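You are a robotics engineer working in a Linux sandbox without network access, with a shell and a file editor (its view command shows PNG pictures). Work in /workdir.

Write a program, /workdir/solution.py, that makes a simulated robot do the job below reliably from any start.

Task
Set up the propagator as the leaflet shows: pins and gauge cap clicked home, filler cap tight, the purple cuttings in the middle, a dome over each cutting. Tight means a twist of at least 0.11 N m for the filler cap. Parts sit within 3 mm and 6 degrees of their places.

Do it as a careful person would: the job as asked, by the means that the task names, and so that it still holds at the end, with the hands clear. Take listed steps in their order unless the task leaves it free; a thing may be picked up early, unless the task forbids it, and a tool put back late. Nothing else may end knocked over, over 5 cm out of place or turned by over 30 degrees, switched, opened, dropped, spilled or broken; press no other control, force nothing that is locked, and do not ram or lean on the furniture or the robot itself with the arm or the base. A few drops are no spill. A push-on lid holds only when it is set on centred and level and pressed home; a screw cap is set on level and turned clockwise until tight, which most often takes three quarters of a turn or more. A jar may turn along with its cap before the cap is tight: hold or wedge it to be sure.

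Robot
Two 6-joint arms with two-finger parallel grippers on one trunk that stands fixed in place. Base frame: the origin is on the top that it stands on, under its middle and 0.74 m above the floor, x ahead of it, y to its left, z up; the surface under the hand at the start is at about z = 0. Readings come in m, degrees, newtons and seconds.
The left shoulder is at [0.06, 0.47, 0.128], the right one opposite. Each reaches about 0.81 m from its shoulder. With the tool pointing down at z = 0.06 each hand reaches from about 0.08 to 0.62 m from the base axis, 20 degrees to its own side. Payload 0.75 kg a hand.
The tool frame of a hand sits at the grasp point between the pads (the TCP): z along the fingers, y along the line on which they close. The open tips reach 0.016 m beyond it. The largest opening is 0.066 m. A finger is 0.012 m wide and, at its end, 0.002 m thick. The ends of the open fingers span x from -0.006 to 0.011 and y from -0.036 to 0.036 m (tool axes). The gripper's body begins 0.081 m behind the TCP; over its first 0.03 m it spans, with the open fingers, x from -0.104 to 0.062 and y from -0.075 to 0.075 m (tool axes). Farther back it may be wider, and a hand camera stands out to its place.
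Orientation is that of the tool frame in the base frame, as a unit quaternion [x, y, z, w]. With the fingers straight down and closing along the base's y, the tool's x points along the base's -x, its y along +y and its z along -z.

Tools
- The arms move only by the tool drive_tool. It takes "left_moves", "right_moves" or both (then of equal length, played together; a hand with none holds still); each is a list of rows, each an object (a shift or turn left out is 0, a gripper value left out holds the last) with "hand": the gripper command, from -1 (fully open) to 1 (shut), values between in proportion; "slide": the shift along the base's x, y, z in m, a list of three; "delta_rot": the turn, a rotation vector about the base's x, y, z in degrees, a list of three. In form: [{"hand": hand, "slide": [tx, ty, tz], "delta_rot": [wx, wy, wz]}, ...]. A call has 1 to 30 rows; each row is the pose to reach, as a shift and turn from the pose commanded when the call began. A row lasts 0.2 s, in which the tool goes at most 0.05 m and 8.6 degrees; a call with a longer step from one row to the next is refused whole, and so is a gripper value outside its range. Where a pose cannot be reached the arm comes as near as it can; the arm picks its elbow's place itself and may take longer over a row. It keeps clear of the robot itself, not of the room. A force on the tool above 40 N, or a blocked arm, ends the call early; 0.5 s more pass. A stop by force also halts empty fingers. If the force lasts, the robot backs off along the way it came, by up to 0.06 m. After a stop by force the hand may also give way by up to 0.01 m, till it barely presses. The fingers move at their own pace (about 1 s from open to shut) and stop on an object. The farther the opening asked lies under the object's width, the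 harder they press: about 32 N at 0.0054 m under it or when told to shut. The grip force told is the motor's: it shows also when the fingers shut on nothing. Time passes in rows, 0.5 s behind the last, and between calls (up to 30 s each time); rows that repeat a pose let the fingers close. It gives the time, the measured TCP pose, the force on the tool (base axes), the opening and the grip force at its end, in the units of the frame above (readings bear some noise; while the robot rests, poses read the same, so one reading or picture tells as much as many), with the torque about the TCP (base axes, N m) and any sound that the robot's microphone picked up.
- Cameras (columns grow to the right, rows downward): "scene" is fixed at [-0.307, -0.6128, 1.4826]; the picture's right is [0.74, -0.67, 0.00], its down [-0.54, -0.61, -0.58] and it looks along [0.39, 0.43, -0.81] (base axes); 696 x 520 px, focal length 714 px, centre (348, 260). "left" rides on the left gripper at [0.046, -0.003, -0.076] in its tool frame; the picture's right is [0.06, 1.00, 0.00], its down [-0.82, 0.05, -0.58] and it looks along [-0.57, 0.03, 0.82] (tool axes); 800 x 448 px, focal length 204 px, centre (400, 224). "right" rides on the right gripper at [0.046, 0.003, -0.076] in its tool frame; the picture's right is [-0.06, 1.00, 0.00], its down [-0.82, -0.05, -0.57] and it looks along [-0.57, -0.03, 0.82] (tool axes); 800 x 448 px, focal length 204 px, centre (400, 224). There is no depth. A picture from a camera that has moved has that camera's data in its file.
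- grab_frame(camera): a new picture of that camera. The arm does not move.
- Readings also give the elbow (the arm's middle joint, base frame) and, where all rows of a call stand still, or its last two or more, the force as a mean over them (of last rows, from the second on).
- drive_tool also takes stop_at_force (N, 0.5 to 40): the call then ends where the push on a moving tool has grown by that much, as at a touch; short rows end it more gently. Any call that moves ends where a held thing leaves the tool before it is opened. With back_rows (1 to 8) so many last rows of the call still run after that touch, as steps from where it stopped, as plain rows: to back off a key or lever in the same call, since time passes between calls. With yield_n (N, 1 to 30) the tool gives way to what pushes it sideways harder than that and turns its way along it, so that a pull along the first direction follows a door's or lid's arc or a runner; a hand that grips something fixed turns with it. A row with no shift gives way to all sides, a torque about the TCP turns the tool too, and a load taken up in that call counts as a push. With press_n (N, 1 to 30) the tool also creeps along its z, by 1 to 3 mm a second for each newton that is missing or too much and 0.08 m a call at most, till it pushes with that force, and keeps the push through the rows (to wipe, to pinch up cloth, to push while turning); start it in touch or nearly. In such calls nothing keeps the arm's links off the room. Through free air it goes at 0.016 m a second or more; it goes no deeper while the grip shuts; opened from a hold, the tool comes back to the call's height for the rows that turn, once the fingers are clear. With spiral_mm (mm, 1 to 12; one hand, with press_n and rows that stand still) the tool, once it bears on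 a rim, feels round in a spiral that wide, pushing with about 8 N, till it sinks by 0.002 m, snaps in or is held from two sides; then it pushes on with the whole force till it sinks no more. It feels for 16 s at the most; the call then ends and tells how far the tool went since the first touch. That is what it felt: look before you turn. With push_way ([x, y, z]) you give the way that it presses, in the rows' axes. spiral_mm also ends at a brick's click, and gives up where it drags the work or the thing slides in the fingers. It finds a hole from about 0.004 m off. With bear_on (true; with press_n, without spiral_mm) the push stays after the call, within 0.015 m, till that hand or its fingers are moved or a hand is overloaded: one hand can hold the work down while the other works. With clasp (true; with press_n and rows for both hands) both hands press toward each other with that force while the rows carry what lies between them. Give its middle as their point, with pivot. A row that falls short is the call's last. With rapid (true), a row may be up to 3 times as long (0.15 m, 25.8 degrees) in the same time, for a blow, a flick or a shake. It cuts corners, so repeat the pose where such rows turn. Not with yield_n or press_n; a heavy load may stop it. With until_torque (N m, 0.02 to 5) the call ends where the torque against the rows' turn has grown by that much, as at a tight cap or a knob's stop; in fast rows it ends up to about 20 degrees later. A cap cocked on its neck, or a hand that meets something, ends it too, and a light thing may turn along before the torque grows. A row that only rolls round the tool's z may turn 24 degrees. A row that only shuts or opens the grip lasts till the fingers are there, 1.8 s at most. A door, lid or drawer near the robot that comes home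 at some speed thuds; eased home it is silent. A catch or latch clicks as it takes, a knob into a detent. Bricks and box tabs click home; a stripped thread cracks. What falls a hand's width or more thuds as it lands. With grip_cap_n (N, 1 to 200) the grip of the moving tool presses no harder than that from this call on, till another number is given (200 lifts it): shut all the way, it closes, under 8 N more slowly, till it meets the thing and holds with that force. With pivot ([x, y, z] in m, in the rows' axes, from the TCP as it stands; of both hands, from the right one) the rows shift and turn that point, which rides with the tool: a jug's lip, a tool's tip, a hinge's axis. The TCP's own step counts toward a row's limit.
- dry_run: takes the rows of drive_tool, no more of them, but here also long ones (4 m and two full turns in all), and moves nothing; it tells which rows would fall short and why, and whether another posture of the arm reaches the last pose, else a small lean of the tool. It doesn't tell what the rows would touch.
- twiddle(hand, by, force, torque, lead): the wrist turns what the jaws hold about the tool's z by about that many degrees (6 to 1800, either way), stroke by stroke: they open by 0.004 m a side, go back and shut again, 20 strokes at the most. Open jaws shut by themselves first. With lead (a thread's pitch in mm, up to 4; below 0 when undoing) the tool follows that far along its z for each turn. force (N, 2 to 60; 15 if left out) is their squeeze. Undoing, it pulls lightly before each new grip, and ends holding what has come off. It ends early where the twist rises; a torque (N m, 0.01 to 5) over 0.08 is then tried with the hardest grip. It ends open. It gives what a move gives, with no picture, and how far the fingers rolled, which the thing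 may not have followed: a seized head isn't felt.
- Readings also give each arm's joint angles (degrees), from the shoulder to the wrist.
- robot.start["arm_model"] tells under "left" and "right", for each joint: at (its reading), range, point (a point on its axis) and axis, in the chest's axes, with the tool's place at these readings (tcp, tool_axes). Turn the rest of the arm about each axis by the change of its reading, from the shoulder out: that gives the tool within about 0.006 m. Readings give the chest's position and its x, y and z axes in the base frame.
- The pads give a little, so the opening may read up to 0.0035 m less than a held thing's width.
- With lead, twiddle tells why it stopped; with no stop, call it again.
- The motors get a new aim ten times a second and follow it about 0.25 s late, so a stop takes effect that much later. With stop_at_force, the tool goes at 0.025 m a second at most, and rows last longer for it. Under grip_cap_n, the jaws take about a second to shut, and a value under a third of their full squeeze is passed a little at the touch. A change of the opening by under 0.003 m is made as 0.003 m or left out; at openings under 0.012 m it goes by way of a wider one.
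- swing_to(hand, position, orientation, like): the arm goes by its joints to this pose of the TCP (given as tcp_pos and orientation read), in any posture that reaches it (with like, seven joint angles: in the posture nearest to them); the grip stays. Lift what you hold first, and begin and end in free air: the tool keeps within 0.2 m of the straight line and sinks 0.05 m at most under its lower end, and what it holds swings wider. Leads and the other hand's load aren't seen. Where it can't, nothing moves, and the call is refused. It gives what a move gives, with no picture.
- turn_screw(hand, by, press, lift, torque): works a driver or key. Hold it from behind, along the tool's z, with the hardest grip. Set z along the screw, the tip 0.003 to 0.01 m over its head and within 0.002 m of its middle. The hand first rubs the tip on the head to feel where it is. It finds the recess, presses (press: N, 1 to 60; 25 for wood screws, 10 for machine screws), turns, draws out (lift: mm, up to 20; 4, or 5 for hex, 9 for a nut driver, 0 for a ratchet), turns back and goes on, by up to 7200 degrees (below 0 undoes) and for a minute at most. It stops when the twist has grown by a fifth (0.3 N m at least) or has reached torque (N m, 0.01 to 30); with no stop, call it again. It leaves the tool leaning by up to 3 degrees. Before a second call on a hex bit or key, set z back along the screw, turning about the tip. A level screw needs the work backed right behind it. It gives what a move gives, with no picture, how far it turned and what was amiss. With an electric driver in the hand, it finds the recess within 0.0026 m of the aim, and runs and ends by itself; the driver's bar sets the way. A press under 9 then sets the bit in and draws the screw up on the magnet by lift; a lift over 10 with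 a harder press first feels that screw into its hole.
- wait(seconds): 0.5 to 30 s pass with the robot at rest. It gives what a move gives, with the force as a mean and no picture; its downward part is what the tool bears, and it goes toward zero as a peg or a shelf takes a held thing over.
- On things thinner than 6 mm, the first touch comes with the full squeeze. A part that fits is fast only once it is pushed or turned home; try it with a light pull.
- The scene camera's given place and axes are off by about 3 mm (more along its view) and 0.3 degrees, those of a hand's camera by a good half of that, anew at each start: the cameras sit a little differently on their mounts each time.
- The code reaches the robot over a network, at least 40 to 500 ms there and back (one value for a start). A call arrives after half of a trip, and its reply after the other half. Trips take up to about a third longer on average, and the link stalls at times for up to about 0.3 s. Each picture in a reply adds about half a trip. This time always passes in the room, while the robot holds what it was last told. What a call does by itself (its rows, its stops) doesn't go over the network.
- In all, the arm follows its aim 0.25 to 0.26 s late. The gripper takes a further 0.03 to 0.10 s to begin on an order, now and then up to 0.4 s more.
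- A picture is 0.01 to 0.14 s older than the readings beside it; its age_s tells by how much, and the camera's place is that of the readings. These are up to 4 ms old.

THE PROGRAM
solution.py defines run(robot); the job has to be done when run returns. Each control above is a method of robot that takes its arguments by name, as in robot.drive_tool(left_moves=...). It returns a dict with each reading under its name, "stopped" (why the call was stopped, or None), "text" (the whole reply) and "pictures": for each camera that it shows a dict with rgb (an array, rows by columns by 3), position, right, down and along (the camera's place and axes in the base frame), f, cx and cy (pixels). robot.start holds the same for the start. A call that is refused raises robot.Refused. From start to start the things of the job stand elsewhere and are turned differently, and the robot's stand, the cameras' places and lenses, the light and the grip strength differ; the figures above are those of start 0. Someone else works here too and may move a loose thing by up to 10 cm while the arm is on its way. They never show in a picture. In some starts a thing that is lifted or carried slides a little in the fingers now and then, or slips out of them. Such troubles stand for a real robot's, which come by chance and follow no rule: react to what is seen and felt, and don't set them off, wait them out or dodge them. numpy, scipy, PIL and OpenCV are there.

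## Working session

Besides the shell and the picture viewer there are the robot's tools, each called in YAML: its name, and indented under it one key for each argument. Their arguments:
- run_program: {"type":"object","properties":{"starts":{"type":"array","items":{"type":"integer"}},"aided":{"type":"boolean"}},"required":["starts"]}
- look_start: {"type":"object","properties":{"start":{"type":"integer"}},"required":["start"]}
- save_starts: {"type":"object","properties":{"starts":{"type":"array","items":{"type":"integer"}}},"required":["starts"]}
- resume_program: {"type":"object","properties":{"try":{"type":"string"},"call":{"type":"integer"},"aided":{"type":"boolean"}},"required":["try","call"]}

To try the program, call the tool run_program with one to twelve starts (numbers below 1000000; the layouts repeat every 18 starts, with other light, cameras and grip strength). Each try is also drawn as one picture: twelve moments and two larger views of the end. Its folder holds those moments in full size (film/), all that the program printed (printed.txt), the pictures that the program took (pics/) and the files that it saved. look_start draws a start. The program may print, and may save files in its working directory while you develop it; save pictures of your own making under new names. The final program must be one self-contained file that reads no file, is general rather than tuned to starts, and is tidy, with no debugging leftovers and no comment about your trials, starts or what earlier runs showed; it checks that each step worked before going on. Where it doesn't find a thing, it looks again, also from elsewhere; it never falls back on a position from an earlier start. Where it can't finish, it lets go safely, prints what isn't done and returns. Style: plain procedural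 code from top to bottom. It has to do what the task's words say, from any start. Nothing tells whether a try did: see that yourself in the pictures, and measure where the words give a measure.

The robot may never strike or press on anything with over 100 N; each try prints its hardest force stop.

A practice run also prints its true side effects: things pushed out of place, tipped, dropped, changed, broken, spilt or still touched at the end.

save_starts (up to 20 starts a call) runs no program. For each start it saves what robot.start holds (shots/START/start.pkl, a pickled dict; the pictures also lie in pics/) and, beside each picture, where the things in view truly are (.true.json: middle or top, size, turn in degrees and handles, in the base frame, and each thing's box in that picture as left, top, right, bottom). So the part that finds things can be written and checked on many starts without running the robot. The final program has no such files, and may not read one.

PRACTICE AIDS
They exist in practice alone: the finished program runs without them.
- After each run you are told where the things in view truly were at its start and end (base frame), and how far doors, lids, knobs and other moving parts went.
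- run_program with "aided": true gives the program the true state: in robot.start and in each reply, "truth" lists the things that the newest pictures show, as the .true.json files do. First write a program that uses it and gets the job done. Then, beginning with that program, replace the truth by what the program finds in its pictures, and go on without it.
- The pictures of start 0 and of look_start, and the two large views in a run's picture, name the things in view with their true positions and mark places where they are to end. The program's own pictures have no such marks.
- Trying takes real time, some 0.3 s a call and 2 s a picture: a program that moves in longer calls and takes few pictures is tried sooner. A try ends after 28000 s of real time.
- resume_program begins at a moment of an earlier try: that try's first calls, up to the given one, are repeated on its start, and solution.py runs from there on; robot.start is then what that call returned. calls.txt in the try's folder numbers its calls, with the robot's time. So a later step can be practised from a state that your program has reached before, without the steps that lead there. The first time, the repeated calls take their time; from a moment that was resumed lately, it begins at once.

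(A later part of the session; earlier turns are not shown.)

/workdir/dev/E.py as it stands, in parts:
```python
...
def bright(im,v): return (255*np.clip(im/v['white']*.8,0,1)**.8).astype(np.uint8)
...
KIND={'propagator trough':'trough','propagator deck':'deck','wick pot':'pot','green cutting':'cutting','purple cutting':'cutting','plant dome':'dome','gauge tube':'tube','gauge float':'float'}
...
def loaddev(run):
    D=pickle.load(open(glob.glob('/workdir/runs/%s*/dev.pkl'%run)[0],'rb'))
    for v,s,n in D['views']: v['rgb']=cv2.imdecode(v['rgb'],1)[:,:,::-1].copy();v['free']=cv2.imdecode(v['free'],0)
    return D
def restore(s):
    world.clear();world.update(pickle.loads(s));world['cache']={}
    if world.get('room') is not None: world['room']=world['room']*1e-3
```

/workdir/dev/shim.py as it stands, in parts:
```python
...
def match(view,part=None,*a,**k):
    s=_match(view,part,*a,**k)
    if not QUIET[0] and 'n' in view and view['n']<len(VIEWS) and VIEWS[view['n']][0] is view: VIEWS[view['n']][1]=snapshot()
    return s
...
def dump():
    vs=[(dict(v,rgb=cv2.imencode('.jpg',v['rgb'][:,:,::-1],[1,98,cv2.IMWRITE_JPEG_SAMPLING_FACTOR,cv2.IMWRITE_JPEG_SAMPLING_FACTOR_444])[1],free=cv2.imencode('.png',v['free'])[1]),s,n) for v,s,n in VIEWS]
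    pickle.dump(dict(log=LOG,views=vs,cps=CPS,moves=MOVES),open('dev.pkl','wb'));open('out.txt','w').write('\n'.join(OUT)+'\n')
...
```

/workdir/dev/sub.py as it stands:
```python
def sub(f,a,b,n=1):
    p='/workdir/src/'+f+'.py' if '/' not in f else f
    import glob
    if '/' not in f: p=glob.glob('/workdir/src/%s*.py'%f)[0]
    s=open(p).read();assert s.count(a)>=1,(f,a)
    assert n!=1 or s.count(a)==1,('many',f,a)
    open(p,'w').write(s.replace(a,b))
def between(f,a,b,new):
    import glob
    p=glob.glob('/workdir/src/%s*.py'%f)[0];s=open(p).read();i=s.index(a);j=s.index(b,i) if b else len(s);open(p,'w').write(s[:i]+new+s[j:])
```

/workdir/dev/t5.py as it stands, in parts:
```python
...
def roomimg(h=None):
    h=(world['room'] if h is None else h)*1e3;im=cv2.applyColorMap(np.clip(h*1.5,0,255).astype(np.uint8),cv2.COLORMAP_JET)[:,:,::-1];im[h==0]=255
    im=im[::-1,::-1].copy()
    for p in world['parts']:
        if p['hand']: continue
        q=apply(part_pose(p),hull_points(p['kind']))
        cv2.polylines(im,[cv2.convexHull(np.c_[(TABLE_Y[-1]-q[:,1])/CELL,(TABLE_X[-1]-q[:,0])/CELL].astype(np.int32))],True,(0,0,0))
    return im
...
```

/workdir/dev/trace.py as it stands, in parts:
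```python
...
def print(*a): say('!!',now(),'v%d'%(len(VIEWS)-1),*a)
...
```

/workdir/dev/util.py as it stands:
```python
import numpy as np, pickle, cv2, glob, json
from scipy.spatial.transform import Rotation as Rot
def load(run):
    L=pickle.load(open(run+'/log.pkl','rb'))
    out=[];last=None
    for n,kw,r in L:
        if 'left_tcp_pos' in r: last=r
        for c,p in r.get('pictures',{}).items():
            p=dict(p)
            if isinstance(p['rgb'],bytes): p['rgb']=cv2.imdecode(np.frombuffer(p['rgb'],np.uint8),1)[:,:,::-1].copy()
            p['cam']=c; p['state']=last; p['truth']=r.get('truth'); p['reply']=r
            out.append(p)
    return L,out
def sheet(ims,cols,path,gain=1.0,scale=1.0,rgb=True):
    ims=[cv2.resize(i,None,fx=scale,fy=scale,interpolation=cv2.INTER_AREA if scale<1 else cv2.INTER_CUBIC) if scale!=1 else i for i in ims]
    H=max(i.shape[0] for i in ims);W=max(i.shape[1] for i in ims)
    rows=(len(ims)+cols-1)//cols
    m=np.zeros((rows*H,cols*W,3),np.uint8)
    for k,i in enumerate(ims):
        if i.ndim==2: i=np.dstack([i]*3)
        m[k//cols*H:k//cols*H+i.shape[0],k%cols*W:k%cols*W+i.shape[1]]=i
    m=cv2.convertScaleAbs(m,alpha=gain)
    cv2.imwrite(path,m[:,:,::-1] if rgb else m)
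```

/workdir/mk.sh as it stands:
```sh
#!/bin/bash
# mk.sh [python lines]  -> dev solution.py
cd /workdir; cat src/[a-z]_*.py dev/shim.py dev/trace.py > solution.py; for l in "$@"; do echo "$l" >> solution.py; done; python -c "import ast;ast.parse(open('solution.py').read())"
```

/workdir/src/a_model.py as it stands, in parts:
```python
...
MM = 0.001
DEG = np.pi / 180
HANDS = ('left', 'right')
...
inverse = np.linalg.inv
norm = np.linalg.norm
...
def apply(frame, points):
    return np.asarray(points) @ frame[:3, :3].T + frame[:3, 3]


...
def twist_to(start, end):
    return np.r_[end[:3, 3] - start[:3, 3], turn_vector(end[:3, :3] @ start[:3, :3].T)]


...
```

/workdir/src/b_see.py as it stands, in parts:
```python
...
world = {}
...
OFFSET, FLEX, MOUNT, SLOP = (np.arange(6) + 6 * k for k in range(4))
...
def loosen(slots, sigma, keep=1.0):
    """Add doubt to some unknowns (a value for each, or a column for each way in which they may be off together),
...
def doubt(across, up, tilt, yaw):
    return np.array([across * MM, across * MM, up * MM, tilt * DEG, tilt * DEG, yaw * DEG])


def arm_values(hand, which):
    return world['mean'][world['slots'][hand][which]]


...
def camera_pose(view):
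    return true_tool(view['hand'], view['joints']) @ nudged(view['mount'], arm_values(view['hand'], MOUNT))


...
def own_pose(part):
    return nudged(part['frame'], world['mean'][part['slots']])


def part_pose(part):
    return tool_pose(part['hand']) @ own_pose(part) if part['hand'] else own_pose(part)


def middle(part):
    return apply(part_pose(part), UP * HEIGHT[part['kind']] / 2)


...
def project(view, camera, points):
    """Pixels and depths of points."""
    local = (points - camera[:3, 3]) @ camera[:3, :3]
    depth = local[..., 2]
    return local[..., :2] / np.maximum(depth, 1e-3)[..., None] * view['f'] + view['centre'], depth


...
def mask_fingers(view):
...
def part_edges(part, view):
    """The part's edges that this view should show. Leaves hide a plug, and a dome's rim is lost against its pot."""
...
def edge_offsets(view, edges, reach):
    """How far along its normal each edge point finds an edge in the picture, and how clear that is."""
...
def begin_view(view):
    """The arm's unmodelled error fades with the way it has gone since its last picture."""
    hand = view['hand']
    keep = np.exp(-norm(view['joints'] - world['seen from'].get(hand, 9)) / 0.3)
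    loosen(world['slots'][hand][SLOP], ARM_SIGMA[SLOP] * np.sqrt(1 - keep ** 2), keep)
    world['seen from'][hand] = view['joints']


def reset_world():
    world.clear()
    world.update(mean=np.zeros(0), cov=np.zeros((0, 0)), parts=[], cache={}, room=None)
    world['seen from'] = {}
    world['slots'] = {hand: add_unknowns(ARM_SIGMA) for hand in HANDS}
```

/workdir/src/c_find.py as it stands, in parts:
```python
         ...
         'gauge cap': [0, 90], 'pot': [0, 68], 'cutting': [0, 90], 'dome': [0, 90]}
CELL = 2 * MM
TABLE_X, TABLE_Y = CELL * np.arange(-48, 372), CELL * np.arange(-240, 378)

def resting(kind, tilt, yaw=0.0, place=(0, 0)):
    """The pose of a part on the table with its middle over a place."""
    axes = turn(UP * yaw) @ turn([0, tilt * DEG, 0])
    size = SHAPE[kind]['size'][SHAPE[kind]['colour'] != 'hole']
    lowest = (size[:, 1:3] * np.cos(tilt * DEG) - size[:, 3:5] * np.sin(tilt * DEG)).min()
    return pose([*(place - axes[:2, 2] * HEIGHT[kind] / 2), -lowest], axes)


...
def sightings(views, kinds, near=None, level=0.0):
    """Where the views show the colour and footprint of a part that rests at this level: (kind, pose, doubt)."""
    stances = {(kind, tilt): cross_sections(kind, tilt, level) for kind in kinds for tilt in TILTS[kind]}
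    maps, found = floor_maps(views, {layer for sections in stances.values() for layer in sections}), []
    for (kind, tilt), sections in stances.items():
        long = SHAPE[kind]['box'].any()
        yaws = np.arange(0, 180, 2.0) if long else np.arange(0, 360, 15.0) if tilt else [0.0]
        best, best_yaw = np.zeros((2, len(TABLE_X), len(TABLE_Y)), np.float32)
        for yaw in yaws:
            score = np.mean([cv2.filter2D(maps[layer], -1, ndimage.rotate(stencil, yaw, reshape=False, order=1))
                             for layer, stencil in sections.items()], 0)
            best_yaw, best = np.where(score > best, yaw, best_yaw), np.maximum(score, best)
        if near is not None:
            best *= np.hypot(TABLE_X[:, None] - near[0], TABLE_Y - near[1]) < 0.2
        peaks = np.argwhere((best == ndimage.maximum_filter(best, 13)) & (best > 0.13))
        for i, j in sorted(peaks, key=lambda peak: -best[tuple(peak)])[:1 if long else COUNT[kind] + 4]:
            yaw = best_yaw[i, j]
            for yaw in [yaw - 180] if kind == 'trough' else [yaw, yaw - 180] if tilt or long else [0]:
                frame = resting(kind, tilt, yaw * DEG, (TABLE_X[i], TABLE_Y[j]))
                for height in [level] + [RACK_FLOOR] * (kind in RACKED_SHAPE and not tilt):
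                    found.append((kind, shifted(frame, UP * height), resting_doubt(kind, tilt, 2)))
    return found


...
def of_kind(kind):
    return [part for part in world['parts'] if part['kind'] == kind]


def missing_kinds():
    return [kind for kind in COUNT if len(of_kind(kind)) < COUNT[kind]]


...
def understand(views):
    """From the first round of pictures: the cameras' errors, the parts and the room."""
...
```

```bash
cd /workdir; python - <<'E'
import json,glob
for s in (1,2,3,4,5,8):
    f=sorted(glob.glob(f'shots/{s}/pics/*.true.json'))
    seen={}
    for x in f:
        d=json.load(open(x))
        for t in (d if isinstance(d,list) else d.get('things',d.get('truth',[]))):
            seen[(t['name'],tuple(t['centre']))]=t
    print(s,[(t['name'],t['centre'],t.get('yaw'),t.get('size')) for t in seen.values() if 'propag' in t['name']])
E
```

```text
1 [('propagator trough', [0.339, 0.131, 0.03], -93.0, [0.356, 0.062, 0.06]), ('propagator deck', [0.246, 0.14, 0.013], -91.0, [0.356, 0.058, 0.026])]
2 [('propagator trough', [0.295, 0.138, 0.03], -89.0, [0.356, 0.062, 0.06]), ('propagator deck', [0.193, 0.123, 0.013], -88.0, [0.356, 0.058, 0.026])]
3 [('propagator trough', [0.329, 0.196, 0.03], -87.0, [0.356, 0.062, 0.06]), ('propagator deck', [0.207, 0.195, 0.013], -92.0, [0.356, 0.058, 0.026])]
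4 [('propagator trough', [0.347, 0.113, 0.03], -90.0, [0.356, 0.062, 0.06]), ('propagator deck', [0.247, 0.132, 0.013], -93.0, [0.356, 0.058, 0.026])]
5 [('propagator trough', [0.349, 0.14, 0.03], -93.0, [0.356, 0.062, 0.06]), ('propagator deck', [0.232, 0.157, 0.013], 89.0, [0.356, 0.058, 0.026])]
8 [('propagator trough', [0.29, 0.099, 0.03], -85.0, [0.356, 0.062, 0.06]), ('propagator deck', [0.188, 0.138, 0.013], -90.0, [0.356, 0.058, 0.026])]
```

```bash
cd /workdir/dev; export OPENBLAS_NUM_THREADS=1; for s in 1 2 3 4 5 8; do grep -o "trough@[^;]*\|deck@[^;]*" ../runs/026_start$s/out.txt | head -2 | tr '\n' ' '; echo; done; python show.py 026_start3 2 800 31:trough 32:trough 33:trough 34:trough
```

```text
deck@[249 142   6] q0.82 trough@[341 133  30] q0.70 
deck@[189 126   6] q0.81 trough@[289 141  30] q0.76 
trough@[328 195  30] q0.87 deck@[208 198   6] q0.71 
deck@[249 130   6] q0.84 trough@[347 110  30] q0.78 
deck@[235 156   6] q0.80 trough@[350 135  30] q0.79 
deck@[189 141   5] q0.83 trough@[291 101  30] q0.63 
```

View /workdir/v/a.png

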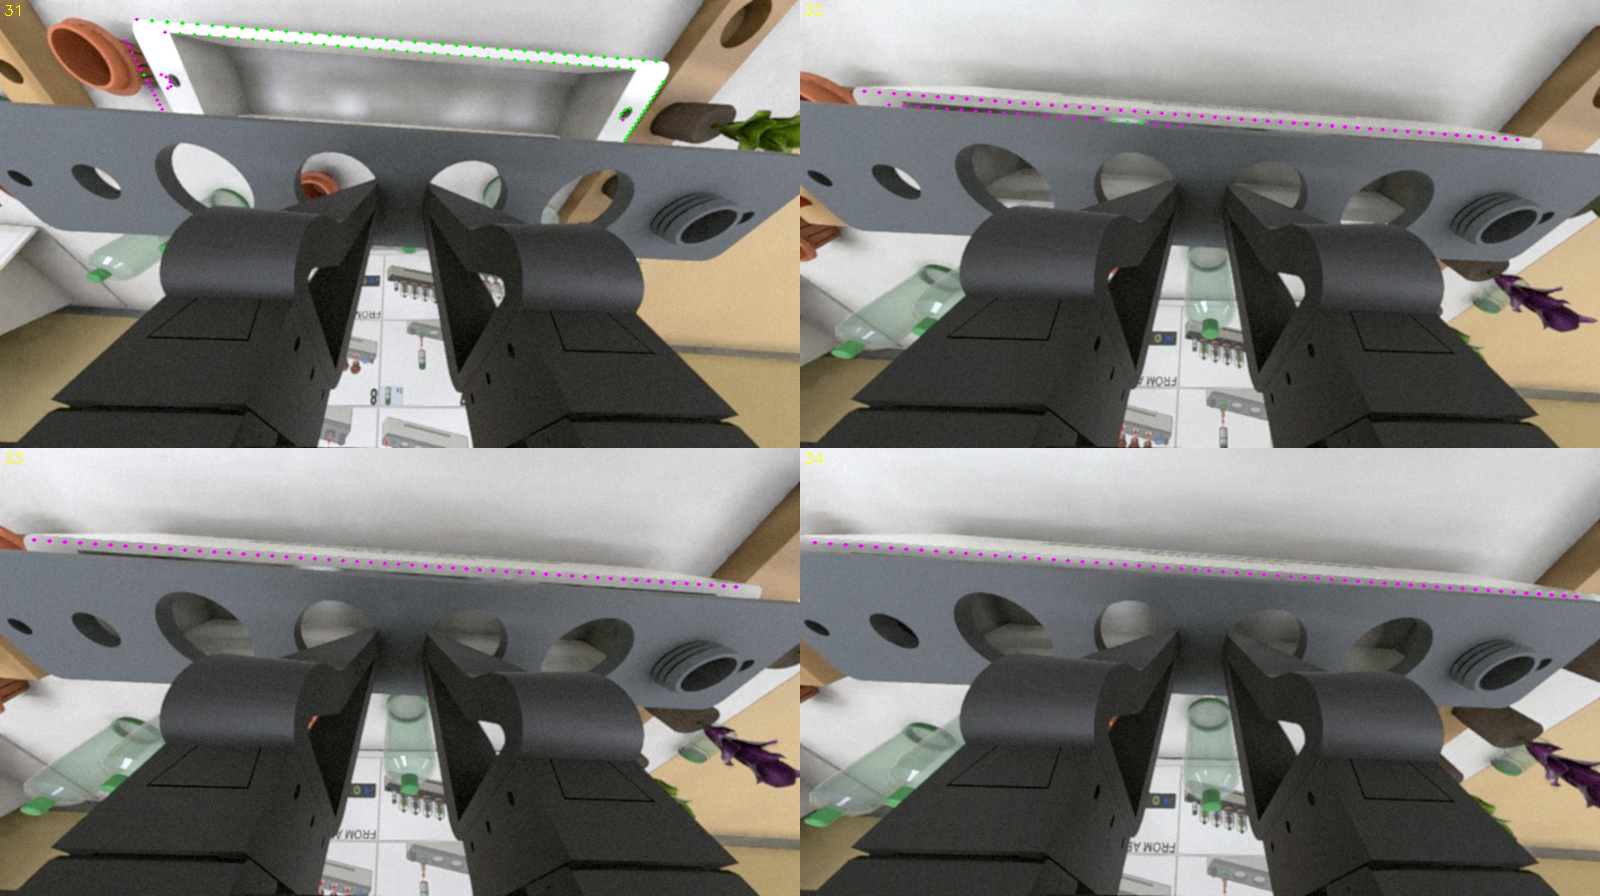

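```bash
cd /workdir/dev; export OPENBLAS_NUM_THREADS=1; cat > t24.py <<'E'
from E import *
ims=[]
for s in (1,2,3,4,5,8):
    D=loaddev('026_start%d'%s)
    cp=sorted(D['cps'])[0]
    restore(D['cps'][cp]);tr=of_kind('trough')[0];F0=own_pose(tr)
    print('start',s,'cp',cp,F0[:3,3]*1e3,np.sqrt(np.diag(world['cov'])[tr['slots']])*1e3)
    for n,(v,sn,c) in enumerate(D['views'][:37]):
        restore(D['cps'][cp]);tr=of_kind('trough')[0]
        if n>=28: world['parts']=[p for p in world['parts'] if p['kind']!='deck']
        if norm(camera_pose(v)[:3,3]-middle(tr))>.3: continue
        loosen(tr['slots'],doubt(5,0.1,.05,1));begin_view(v)
        sh=match(v,tr,(3,2,1.5,1.5))
        if sh is None: continue
        e=part_edges(tr,v);loc=apply(inverse(own_pose(tr)),e['points']);off,cl=edge_offsets(v,e,1.5);ok=(cl>.5)&(abs(off)<1)
        ends=[(int(ok[m].sum()),int(m.sum())) for m in (loc[:,0]<-.17,loc[:,0]>.17)]
        print('  v%d'%n,v['hand'][0],'%.2f'%sh,twist_to(F0,own_pose(tr))*[1e3,1e3,1e3,57,57,57],ends)
E
python t24.py
```

```text
start 1 cp 91 [341.09 132.74  -0.11] [0.17 0.19 0.04 0.82 1.19 0.48]
  v12 l 0.63 [-2.14 10.44 -0.01  0.    0.    0.01] [(0, 0), (6, 6)]
  v14 l 0.74 [-4.51  9.72 -0.02  0.01  0.01  0.65] [(0, 0), (11, 11)]
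  v15 l 0.75 [-0.15  9.86 -0.01  0.01  0.   -0.03] [(0, 0), (14, 14)]
  v16 l 0.47 [ 1.88 -3.17 -0.01 -0.   -0.   -0.08] [(11, 11), (0, 11)]
  v28 l 1.00 [-4.43  1.88 -0.15 -0.02  0.2   0.82] [(0, 0), (0, 0)]
  v30 l 0.67 [-7.19  9.76 -0.06  0.04  0.03  0.74] [(0, 0), (13, 13)]
  v31 l 0.69 [ 2.15  7.57 -0.02  0.   -0.   -0.09] [(1, 15), (12, 15)]
  v32 l 0.41 [-1.56  9.98  0.01  0.01 -0.   -0.04] [(3, 21), (5, 21)]
  v33 l 0.44 [-2.57 -5.12 -0.01 -0.    0.    0.03] [(9, 22), (0, 9)]
  v34 l 0.49 [-2.81 -6.47 -0.01  0.   -0.   -0.05] [(3, 24), (0, 0)]
  v35 l 0.33 [-0.3   1.07  0.03 -0.   -0.   -0.08] [(2, 17), (1, 17)]
start 2 cp 91 [289.   140.91  -0.19] [0.14 0.16 0.04 0.63 1.22 0.35]
  v12 l 0.77 [-1.19  5.81 -0.01  0.    0.01 -0.07] [(12, 12), (12, 12)]
  v14 l 0.89 [-1.21  4.73 -0.03  0.    0.03 -0.01] [(0, 0), (11, 11)]
  v15 l 0.95 [-0.14  0.55 -0.06  0.02  0.   -0.06] [(0, 0), (4, 4)]
  v16 l 0.93 [ 0.67 -3.12 -0.   -0.   -0.   -0.14] [(11, 11), (0, 5)]
  v28 l 1.00 [-4.06  0.1  -0.07 -0.01  0.11  0.6 ] [(0, 0), (0, 0)]
  v29 l 0.79 [-2.3   0.7  -0.04 -0.01  0.05  0.14] [(0, 11), (11, 11)]
  v30 l 0.91 [-3.3   3.85 -0.03  0.    0.04  0.02] [(0, 4), (10, 10)]
  v31 l 0.82 [-2.15  4.94 -0.03  0.    0.02  0.35] [(0, 0), (8, 8)]
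  v32 l 0.90 [-0.32 -0.6  -0.18  0.    0.01 -0.08] [(0, 14), (14, 14)]
  v33 l 1.00 [-4.11  0.08 -0.06 -0.01  0.1   0.42] [(0, 0), (0, 0)]
  v35 l 0.78 [-5.46  4.3  -0.03  0.    0.11  0.39] [(0, 6), (2, 3)]
  v36 l 0.69 [-0.03 -4.36 -0.01 -0.   -0.   -0.13] [(14, 15), (1, 15)]
start 3 cp 91 [327.97 195.34  -0.24] [0.16 0.16 0.04 0.59 1.21 0.44]
  v12 l 0.84 [-1.22 -0.09 -0.03 -0.    0.02 -0.29] [(6, 6), (1, 7)]
  v14 l 0.93 [-1.05 -2.89 -0.04 -0.01  0.07 -0.22] [(0, 0), (2, 3)]
  v15 l 0.75 [-0.56  5.96 -0.02  0.01  0.01  0.04] [(0, 0), (14, 14)]
  v16 l 0.91 [ 0.93  1.58 -0.12  0.01  0.   -0.06] [(9, 11), (0, 11)]
  v18 l 0.81 [ 0.86  0.82 -0.02  0.01 -0.01 -0.  ] [(20, 20), (0, 10)]
  v21 l 0.86 [-2.76  1.   -0.02 -0.01  0.   -0.47] [(22, 22), (0, 0)]
  v28 l 0.96 [-5.79 -0.4  -0.01 -0.    0.01 -0.45] [(0, 0), (0, 0)]
  v30 l 1.00 [-5.43 -0.45 -0.02  0.    0.03 -0.55] [(0, 0), (0, 0)]
  v31 l 0.76 [-0.25  3.16 -0.23 -0.01  0.01 -0.08] [(10, 15), (14, 15)]
  v32 l 0.22 [-3.87 -1.77 -0.03  0.01  0.   -0.31] [(5, 20), (0, 20)]
  v33 l 0.23 [-4.98  6.7   0.01  0.01  0.01 -0.54] [(1, 21), (3, 21)]
  v34 l 0.32 [ -3.4  -12.56  -0.    -0.01   0.    -0.1 ] [(1, 23), (4, 10)]
  v35 l 0.34 [-4.1   5.18  0.01  0.   -0.   -0.33] [(7, 17), (0, 17)]
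start 4 cp 91 [346.82 109.99  -0.11] [0.16 0.18 0.04 0.7  1.07 0.41]
  v12 l 0.84 [-2.18 -1.18 -0.01 -0.02  0.02  0.15] [(1, 1), (5, 7)]
  v15 l 0.88 [-1.63  5.95 -0.05  0.02  0.02  0.53] [(0, 0), (14, 14)]
  v16 l 0.69 [ 1.19 -1.6  -0.01  0.   -0.05 -0.04] [(11, 11), (0, 11)]
  v28 l 1.00 [-5.08  0.69 -0.05 -0.02  0.05  0.98] [(0, 0), (0, 0)]
  v30 l 0.81 [-5.84  5.86 -0.03 -0.02  0.03  1.  ] [(0, 5), (5, 5)]
  v31 l 0.68 [ 1.34  3.36 -0.02  0.   -0.01 -0.14] [(1, 15), (13, 15)]
  v32 l 0.31 [-2.41  1.62  0.01  0.   -0.   -0.03] [(4, 20), (6, 20)]
  v33 l 0.37 [-3.09 11.93 -0.04  0.   -0.    0.09] [(2, 21), (5, 21)]
  v34 l 0.43 [ -3.4  -13.97  -0.03  -0.02   0.    -0.1 ] [(2, 23), (3, 6)]
  v35 l 0.55 [-1.53 11.67  0.    0.    0.01 -0.07] [(17, 17), (0, 17)]
  v36 l 0.23 [-29.94   3.22   0.     0.    -0.01   1.94] [(12, 12), (0, 0)]
start 5 cp 91 [349.83 135.59  -0.24] [0.16 0.17 0.04 0.69 1.24 0.39]
  v12 l 0.94 [-3.11  8.1  -0.03 -0.    0.04  0.11] [(0, 0), (9, 9)]
  v14 l 0.60 [ 6.29  6.13 -0.    0.01  0.01 -3.44] [(0, 0), (8, 9)]
  v15 l 0.73 [-3.31  6.7  -0.03  0.02  0.02  0.33] [(0, 0), (14, 14)]
  v16 l 0.67 [ 1.17  0.38 -0.03  0.01 -0.   -0.18] [(7, 11), (4, 11)]
  v31 l 0.67 [ 1.46  5.6  -0.03  0.   -0.01 -0.21] [(1, 15), (14, 15)]
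  v32 l 0.25 [-3.99 -1.42 -0.03 -0.    0.01 -0.22] [(3, 20), (4, 20)]
  v33 l 0.37 [-4.34 10.83 -0.06 -0.01  0.01 -0.22] [(3, 21), (6, 21)]
  v34 l 0.43 [-4.57 -6.05 -0.01 -0.    0.   -0.27] [(1, 23), (3, 8)]
  v35 l 0.42 [-2.41  7.28 -0.    0.   -0.   -0.25] [(4, 17), (2, 17)]
  v36 l 0.20 [-2.59  7.56  0.    0.01  0.   -2.44] [(4, 12), (0, 0)]
start 8 cp 91 [290.55 100.64  -0.05] [0.16 0.17 0.04 0.79 1.27 0.39]
  v0 r 0.94 [ 1.07 -8.08 -0.02 -0.01  0.01 -0.03] [(10, 10), (0, 0)]
  v1 r 0.85 [-0.71  0.91 -0.01  0.01  0.01  0.1 ] [(0, 0), (0, 0)]
  v12 l 0.70 [-0.32 -1.29  0.01 -0.01  0.   -0.05] [(11, 11), (0, 11)]
  v14 l 0.56 [-0.93  0.37 -0.01 -0.    0.01 -0.03] [(0, 0), (1, 11)]
  v15 l 0.63 [-1.18  4.36 -0.01  0.    0.   -0.03] [(0, 0), (3, 3)]
  v16 l 0.93 [ 1.63 -2.09 -0.01  0.    0.   -0.04] [(3, 3), (2, 5)]
  v28 l 0.31 [-8.68 -4.77 -0.   -0.01  0.01 -0.03] [(0, 0), (0, 5)]
  v30 l 0.49 [-7.81 -8.64  0.02 -0.03 -0.06  2.83] [(0, 0), (9, 15)]
  v31 l 0.68 [ 2.02 -5.97  0.02 -0.    0.   -0.  ] [(14, 15), (1, 15)]
  v32 l 0.30 [-4.  -3.9  0.  -0.  -0.  -0.2] [(4, 20), (5, 20)]
  v33 l 0.29 [-4.35  6.47 -0.01 -0.01  0.   -0.71] [(1, 21), (5, 21)]
  v34 l 0.32 [-4.19 -1.72  0.   -0.    0.   -0.59] [(3, 23), (0, 13)]
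  v35 l 0.49 [-1.62 -5.87  0.03  0.    0.02  0.18] [(16, 16), (1, 16)]
```

```bash
cd /workdir/dev; export OPENBLAS_NUM_THREADS=1; cat > t25.py <<'E'
from E import *
ims=[]
for s,ns in ((1,(12,15,16,31)),(3,(12,15,16,31)),(8,(12,15,16,31))):
    D=loaddev('026_start%d'%s)
    cp=sorted(D['cps'])[0]
    for n in ns:
        v=D['views'][n][0]
        restore(D['cps'][cp]);tr=of_kind('trough')[0];F0=own_pose(tr)
        if n>=28: world['parts']=[p for p in world['parts'] if p['kind']!='deck']
        S=.6;M=np.array([[S,0,0],[0,S,0.]])
        im=bright(v['rgb'],v);C=camera_pose(v)
        for z in (0,.06):
            q=project(v,C,apply(F0,np.array([[1,1],[1,-1],[-1,-1],[-1,1]])@np.array([[.1779,0,0],[0,.0309,0]])+[0,0,z]))[0]
            cv2.polylines(im,[np.round(q*16).astype(np.int32)],True,(255,0,255) if z else (0,200,255),1,cv2.LINE_AA,4)
        cv2.putText(im,'%d/%d'%(s,n),(3,15),0,.5,(255,255,0));ims.append(im[:330])
sheet(ims[:8],2,'/workdir/v/a.png')
E
python t25.py
```

```text
(no output)
```

View /workdir/v/a.png

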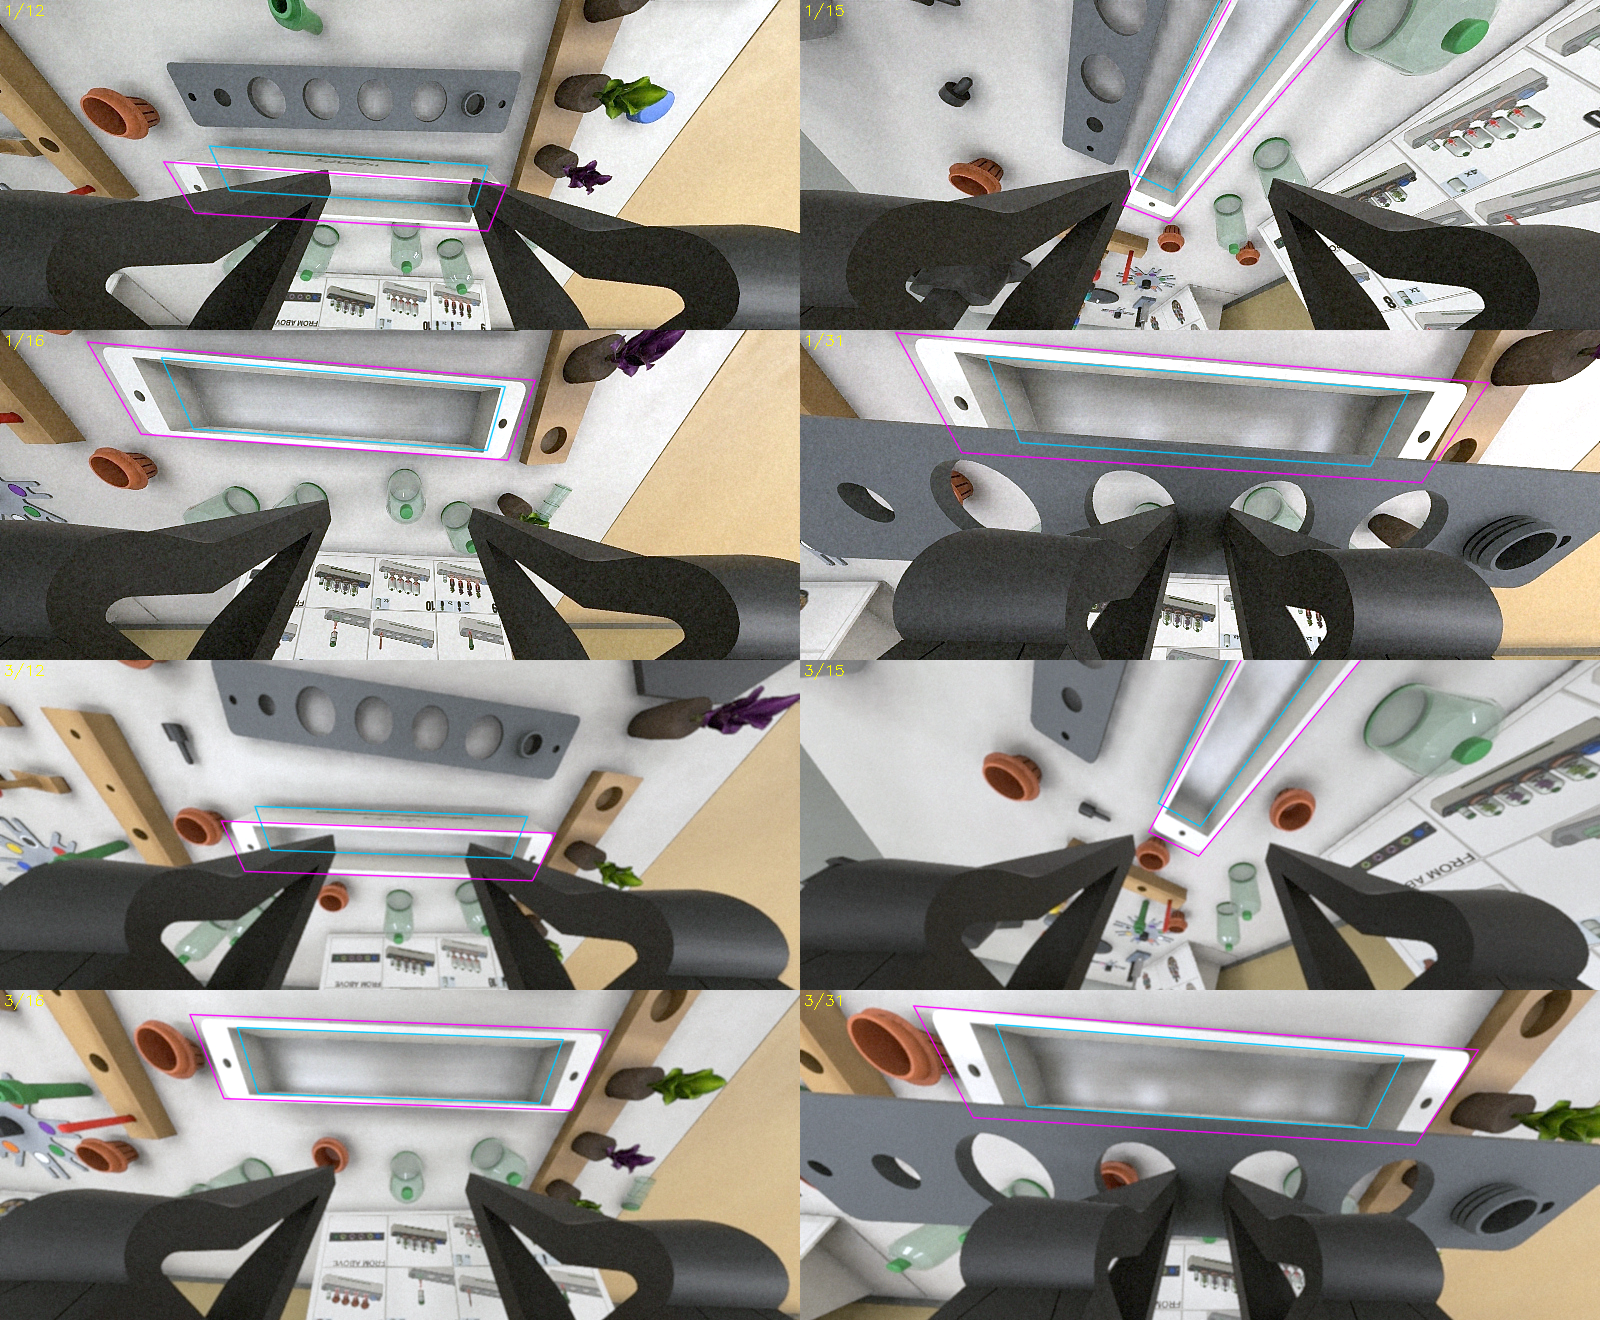

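```bash
cd /workdir/dev; export OPENBLAS_NUM_THREADS=1; python - <<'E'
from sub import *
sub('c_',"""    lowest = (size[:, 1:3] * np.cos(tilt * DEG) - size[:, 3:5] * np.sin(tilt * DEG)).min()
""","""    lowest = (size[:, 1:3] * np.cos(tilt * DEG) - size[:, 3:5] * np.sin(tilt * DEG)).min() if tilt else 0.0
""")
E
cat > t26.py <<'E'
from E import *
from t5 import roomimg
# offline survey on dev runs: t26.py RUN_startS ...
def truth(s):
    seen={}
    for x in sorted(glob.glob(f'/workdir/shots/{s%18}/pics/*.true.json')):
        d=json.load(open(x))
        for t in (d if isinstance(d,list) else d.get('things',d.get('truth',[]))): seen[(t['name'],tuple(t['centre']))]=t
    return list(seen.values())
def check(T):
    o=[]
    for p in world['parts']:
        c=[t for t in T if KIND.get(t['name'],t['name'])==p['kind'] or p['kind'] in t['name'] and p['kind'] in('pin','filler cap','gauge cap')];m=middle(p);F=part_pose(p)
        t=min(c,key=lambda t:norm(t['centre']-m)) if c else None
        if t and norm(m-t['centre'])<.02:
            e=(m-t['centre'])*1e3
            o.append('%s%s q%.2f(%.0f %.0f %.0f)'%(p['kind'],'' if p['purple']==('purple' in t['name']) else ' WRONGCOLOUR',p['quality'],*e)+(' yaw %.1f'%((np.arctan2(F[1,0],F[0,0])/DEG-t['yaw']+180)%360-180) if p['kind'] in('deck','trough') else ''))
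        else: o.append('%s q%.2f AT %s'%(p['kind'],p['quality'],np.round(m*1e3).astype(int)))
    print('; '.join(sorted(o)),'MISSING',missing_kinds())
if __name__=='__main__':
  for run in sys.argv[1:]:
    D=loaddev(run);s=int(run.split('start')[1]);reset_world();V=[v[0] for v in D['views'][:28]]
    for v in V: mask_fingers(v)
    t=time.time();understand(V);print(run,round(time.time()-t));check(truth(s))
    for h in HANDS: print(' ',h,arm_values(h,OFFSET)/DEG,arm_values(h,FLEX)/DEG,arm_values(h,MOUNT)*1e3)
    world['cache']={};pickle.dump(dict(world),open('/tmp/u_%s.pkl'%run,'wb'));cv2.imwrite('/tmp/room_%s.png'%run,roomimg()[:,:,::-1])
E
(python t26.py 026_start1 026_start2 026_start3 > /tmp/a.txt 2>&1 &  python t26.py 026_start4 026_start5 026_start8 > /tmp/b.txt 2>&1; wait); cat /tmp/a.txt /tmp/b.txt
```

```text
026_start1 60
cutting q0.94(2 -0 -2); cutting q0.96(3 0 -2); cutting q0.97(3 -1 -3); cutting q0.97(3 2 -0); deck q0.81(3 0 0) yaw 0.5; dome q0.76(3 1 -0); dome q0.80(3 2 -0); dome q0.82(5 1 -0); dome q0.84(3 2 -0); filler cap q0.98 AT [252 474   8]; float q0.93(6 1 -0); gauge cap q0.87 AT [450 419  11]; pin q0.99 AT [125  43   8]; pin q0.99 AT [128 -28   8]; pot q0.81(5 1 -0); pot q0.93(5 1 -0); pot q0.95(5 1 -0); pot q0.98(5 -0 0); trough q1.00(3 1 0) yaw -0.2; tube q0.96(4 -0 0) MISSING []
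  left [ 0.01  0.22  0.2   0.38 -0.98  2.88] [ 0.   -0.04 -0.03  0.    0.12  0.  ] [-3.4   0.67  3.   -2.8   0.42  0.74]
  right [ 2.25  1.59 -1.7  -5.22 -1.16  0.95] [ 0.   -0.08  0.13  0.16  0.02  0.  ] [ 2.99 -0.86 -3.26  1.96 -1.21  1.88]
026_start2 63
cutting q0.94(-7 3 1); cutting q0.97(-8 1 -2); cutting q0.97(-8 1 -2); cutting q0.97(-9 0 0); deck q0.82(-4 0 0) yaw 0.5; dome q0.74(-6 2 -0); dome q0.77(-5 4 -0); dome q0.78(-5 3 -0); dome q0.86(-4 3 -0); filler cap q0.95 AT [102 303   8]; float q0.90(-1 2 -0); gauge cap q0.83 AT [319 470  11]; pin q0.99 AT [ 237 -100    8]; pin q1.00 AT [  91 -157    8]; pot q0.95(-3 3 -0); pot q0.95(-5 -1 0); pot q0.96(0 3 0); pot q0.97(-1 3 -0); trough q1.00(-5 2 0) yaw 1.2; tube q0.84(-0 2 0) MISSING []
  left [ 0.77  0.05  0.47 -0.62  2.09 -1.32] [ 0.   -0.03 -0.05 -0.06  0.17  0.  ] [-0.33  1.79 -0.76  1.51 -2.95  0.9 ]
  right [ 0.83 -0.08 -0.34 -0.76 -0.33  2.45] [ 0.    0.01  0.04 -0.08 -0.    0.  ] [-0.7   1.16  4.82  0.16 -0.46  2.16]
026_start3 60
cutting q0.89(-1 0 1); cutting q0.97(-1 -0 -2); cutting q0.97(-1 2 -1); cutting q0.98(-1 2 -2); deck q0.73(1 1 0) yaw 0.4; dome q0.64(0 2 -0); dome q0.70(1 1 -0); dome q0.78(3 2 -0); dome q0.78(4 2 -0); filler cap q0.93 AT [ 38 287   8]; float q0.88(3 1 -0); gauge cap q0.60 AT [456 578  11]; pin q0.95 AT [ 77 159   8]; pin q0.99 AT [247 -46   9]; pot q0.89(1 2 -0); pot q0.92(2 2 0); pot q0.93(3 0 -0); pot q0.97(3 2 0); trough q1.00(1 1 0) yaw 0.1; tube q0.79(4 2 0) MISSING []
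  left [ 0.74 -0.19 -0.07 -1.12  0.58 -0.81] [ 0.    0.   -0.05  0.17  0.26  0.  ] [ 0.37  0.69 -0.57  3.44  0.9   0.26]
  right [-0.15 -0.81  0.82  1.12 -1.9  -3.14] [ 0.    0.02 -0.05  0.01  0.28  0.  ] [-0.38 -0.48  3.13  1.34  1.59  0.95]
026_start4 62
cutting q0.96(3 -3 -1); cutting q0.96(3 -3 -2); cutting q0.97(2 -2 -2); cutting q0.98(3 -3 -2); deck q0.84(1 -2 0) yaw -0.6; dome q0.80(-0 -4 -0); dome q0.84(0 -4 -0); dome q0.85(2 -2 -0); dome q0.86(1 -3 -0); filler cap q1.00 AT [143 338   8]; float q0.92(-1 -3 -1); gauge cap q0.89 AT [362 485  12]; pin q0.97 AT [ 356 -237    8]; pin q0.99 AT [  66 -237    8]; pot q0.83(-2 -3 -0); pot q0.83(0 -1 -0); pot q0.86(0 -3 -0); pot q0.93(-0 -1 -0); trough q1.00(1 -2 0) yaw 0.2; tube q0.85(-0 -3 0) MISSING []
  left [ 0.39 -0.11 -0.06 -1.87 -0.46 -0.63] [ 0.   -0.01 -0.04  0.01  0.07  0.  ] [-0.89  1.88  0.71 -4.88  0.91 -0.53]
  right [-0.66 -0.28 -0.15  1.32  0.14 -1.2 ] [ 0.    0.03  0.2  -0.    0.02  0.  ] [-0.79 -0.55  1.98  1.12 -0.3   6.79]
026_start5 59
cutting q0.97(6 -4 -2); cutting q0.98(6 -6 -2); cutting q0.99(6 -3 -1); cutting q0.99(6 -5 -2); deck q0.81(3 -2 0) yaw -1.3; dome q0.81(4 -6 -0); dome q0.84(1 -6 -0); dome q0.86(8 -7 -0); dome q0.88(2 -6 -0); filler cap q1.00 AT [331 453   8]; float q0.92(-3 -4 -0); gauge cap q0.83 AT [410 486  12]; pin q0.98 AT [ 105 -170    8]; pin q0.99 AT [121  69   9]; pot q0.87(-1 -6 -0); pot q0.96(-3 -5 -0); pot q0.97(-3 -4 0); pot q0.98(-1 -4 -0); trough q1.00(2 -4 0) yaw -0.6; tube q0.86(-1 0 0) MISSING []
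  left [-1.17  0.01 -0.07  0.89 -2.1  -1.08] [ 0.   -0.01 -0.01 -0.03  0.01  0.  ] [-0.95  0.63  0.22 -2.28  0.04 -3.8 ]
  right [-0.14  0.57 -1.02 -1.58  2.31  2.33] [ 0.   -0.03  0.19  0.16 -0.02  0.  ] [-1.65 -0.26  2.25  0.32 -2.67  0.41]
026_start8 60
cutting q0.93(-0 1 0); cutting q0.95(0 1 -2); cutting q0.97(-0 2 -2); cutting q0.97(0 1 0); deck q0.85(1 1 0) yaw 0.2; dome q0.75(1 3 -0); dome q0.78(-0 2 -0); dome q0.82(1 3 -0); dome q0.85(-0 2 -0); filler cap q0.95 AT [116 355   8]; float q0.91(2 2 -0); gauge cap q0.61 AT [334 427  26]; pin q0.99 AT [84  1  9]; pin q1.00 AT [ 247 -123    8]; pot q0.87(2 1 -0); pot q0.92(2 2 -0); pot q0.97(3 1 0); pot q0.98(2 1 -0); trough q1.00(1 1 0) yaw 0.6; tube q0.87(2 2 0) MISSING []
  left [-0.58  0.2   0.01  1.87 -0.22 -1.22] [ 0.   -0.02  0.02 -0.02  0.12  0.  ] [ 0.42  0.52 -2.01 -4.78 -0.54 -4.41]
  right [ 1.71  1.07  0.26 -3.86 -0.63 -4.47] [ 0.   -0.04 -0.29  0.25  0.22  0.  ] [ 0.58 -0.47 -1.61  2.81  2.12  1.09]
```

```bash
cd /workdir/dev; python - <<'E'
from sub import *
sub('c_',"""        if near is not None:
            best *=""","""        best *= (TABLE_X[:, None] < FARTHEST) & (TABLE_Y > -0.38)
        if near is not None:
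            best *=""")
sub('c_',"""CELL = 2 * MM
""","""CELL, FARTHEST = 2 * MM, 0.6
""")
E
cd ..; ./mk.sh
```

```text
(no output)
```

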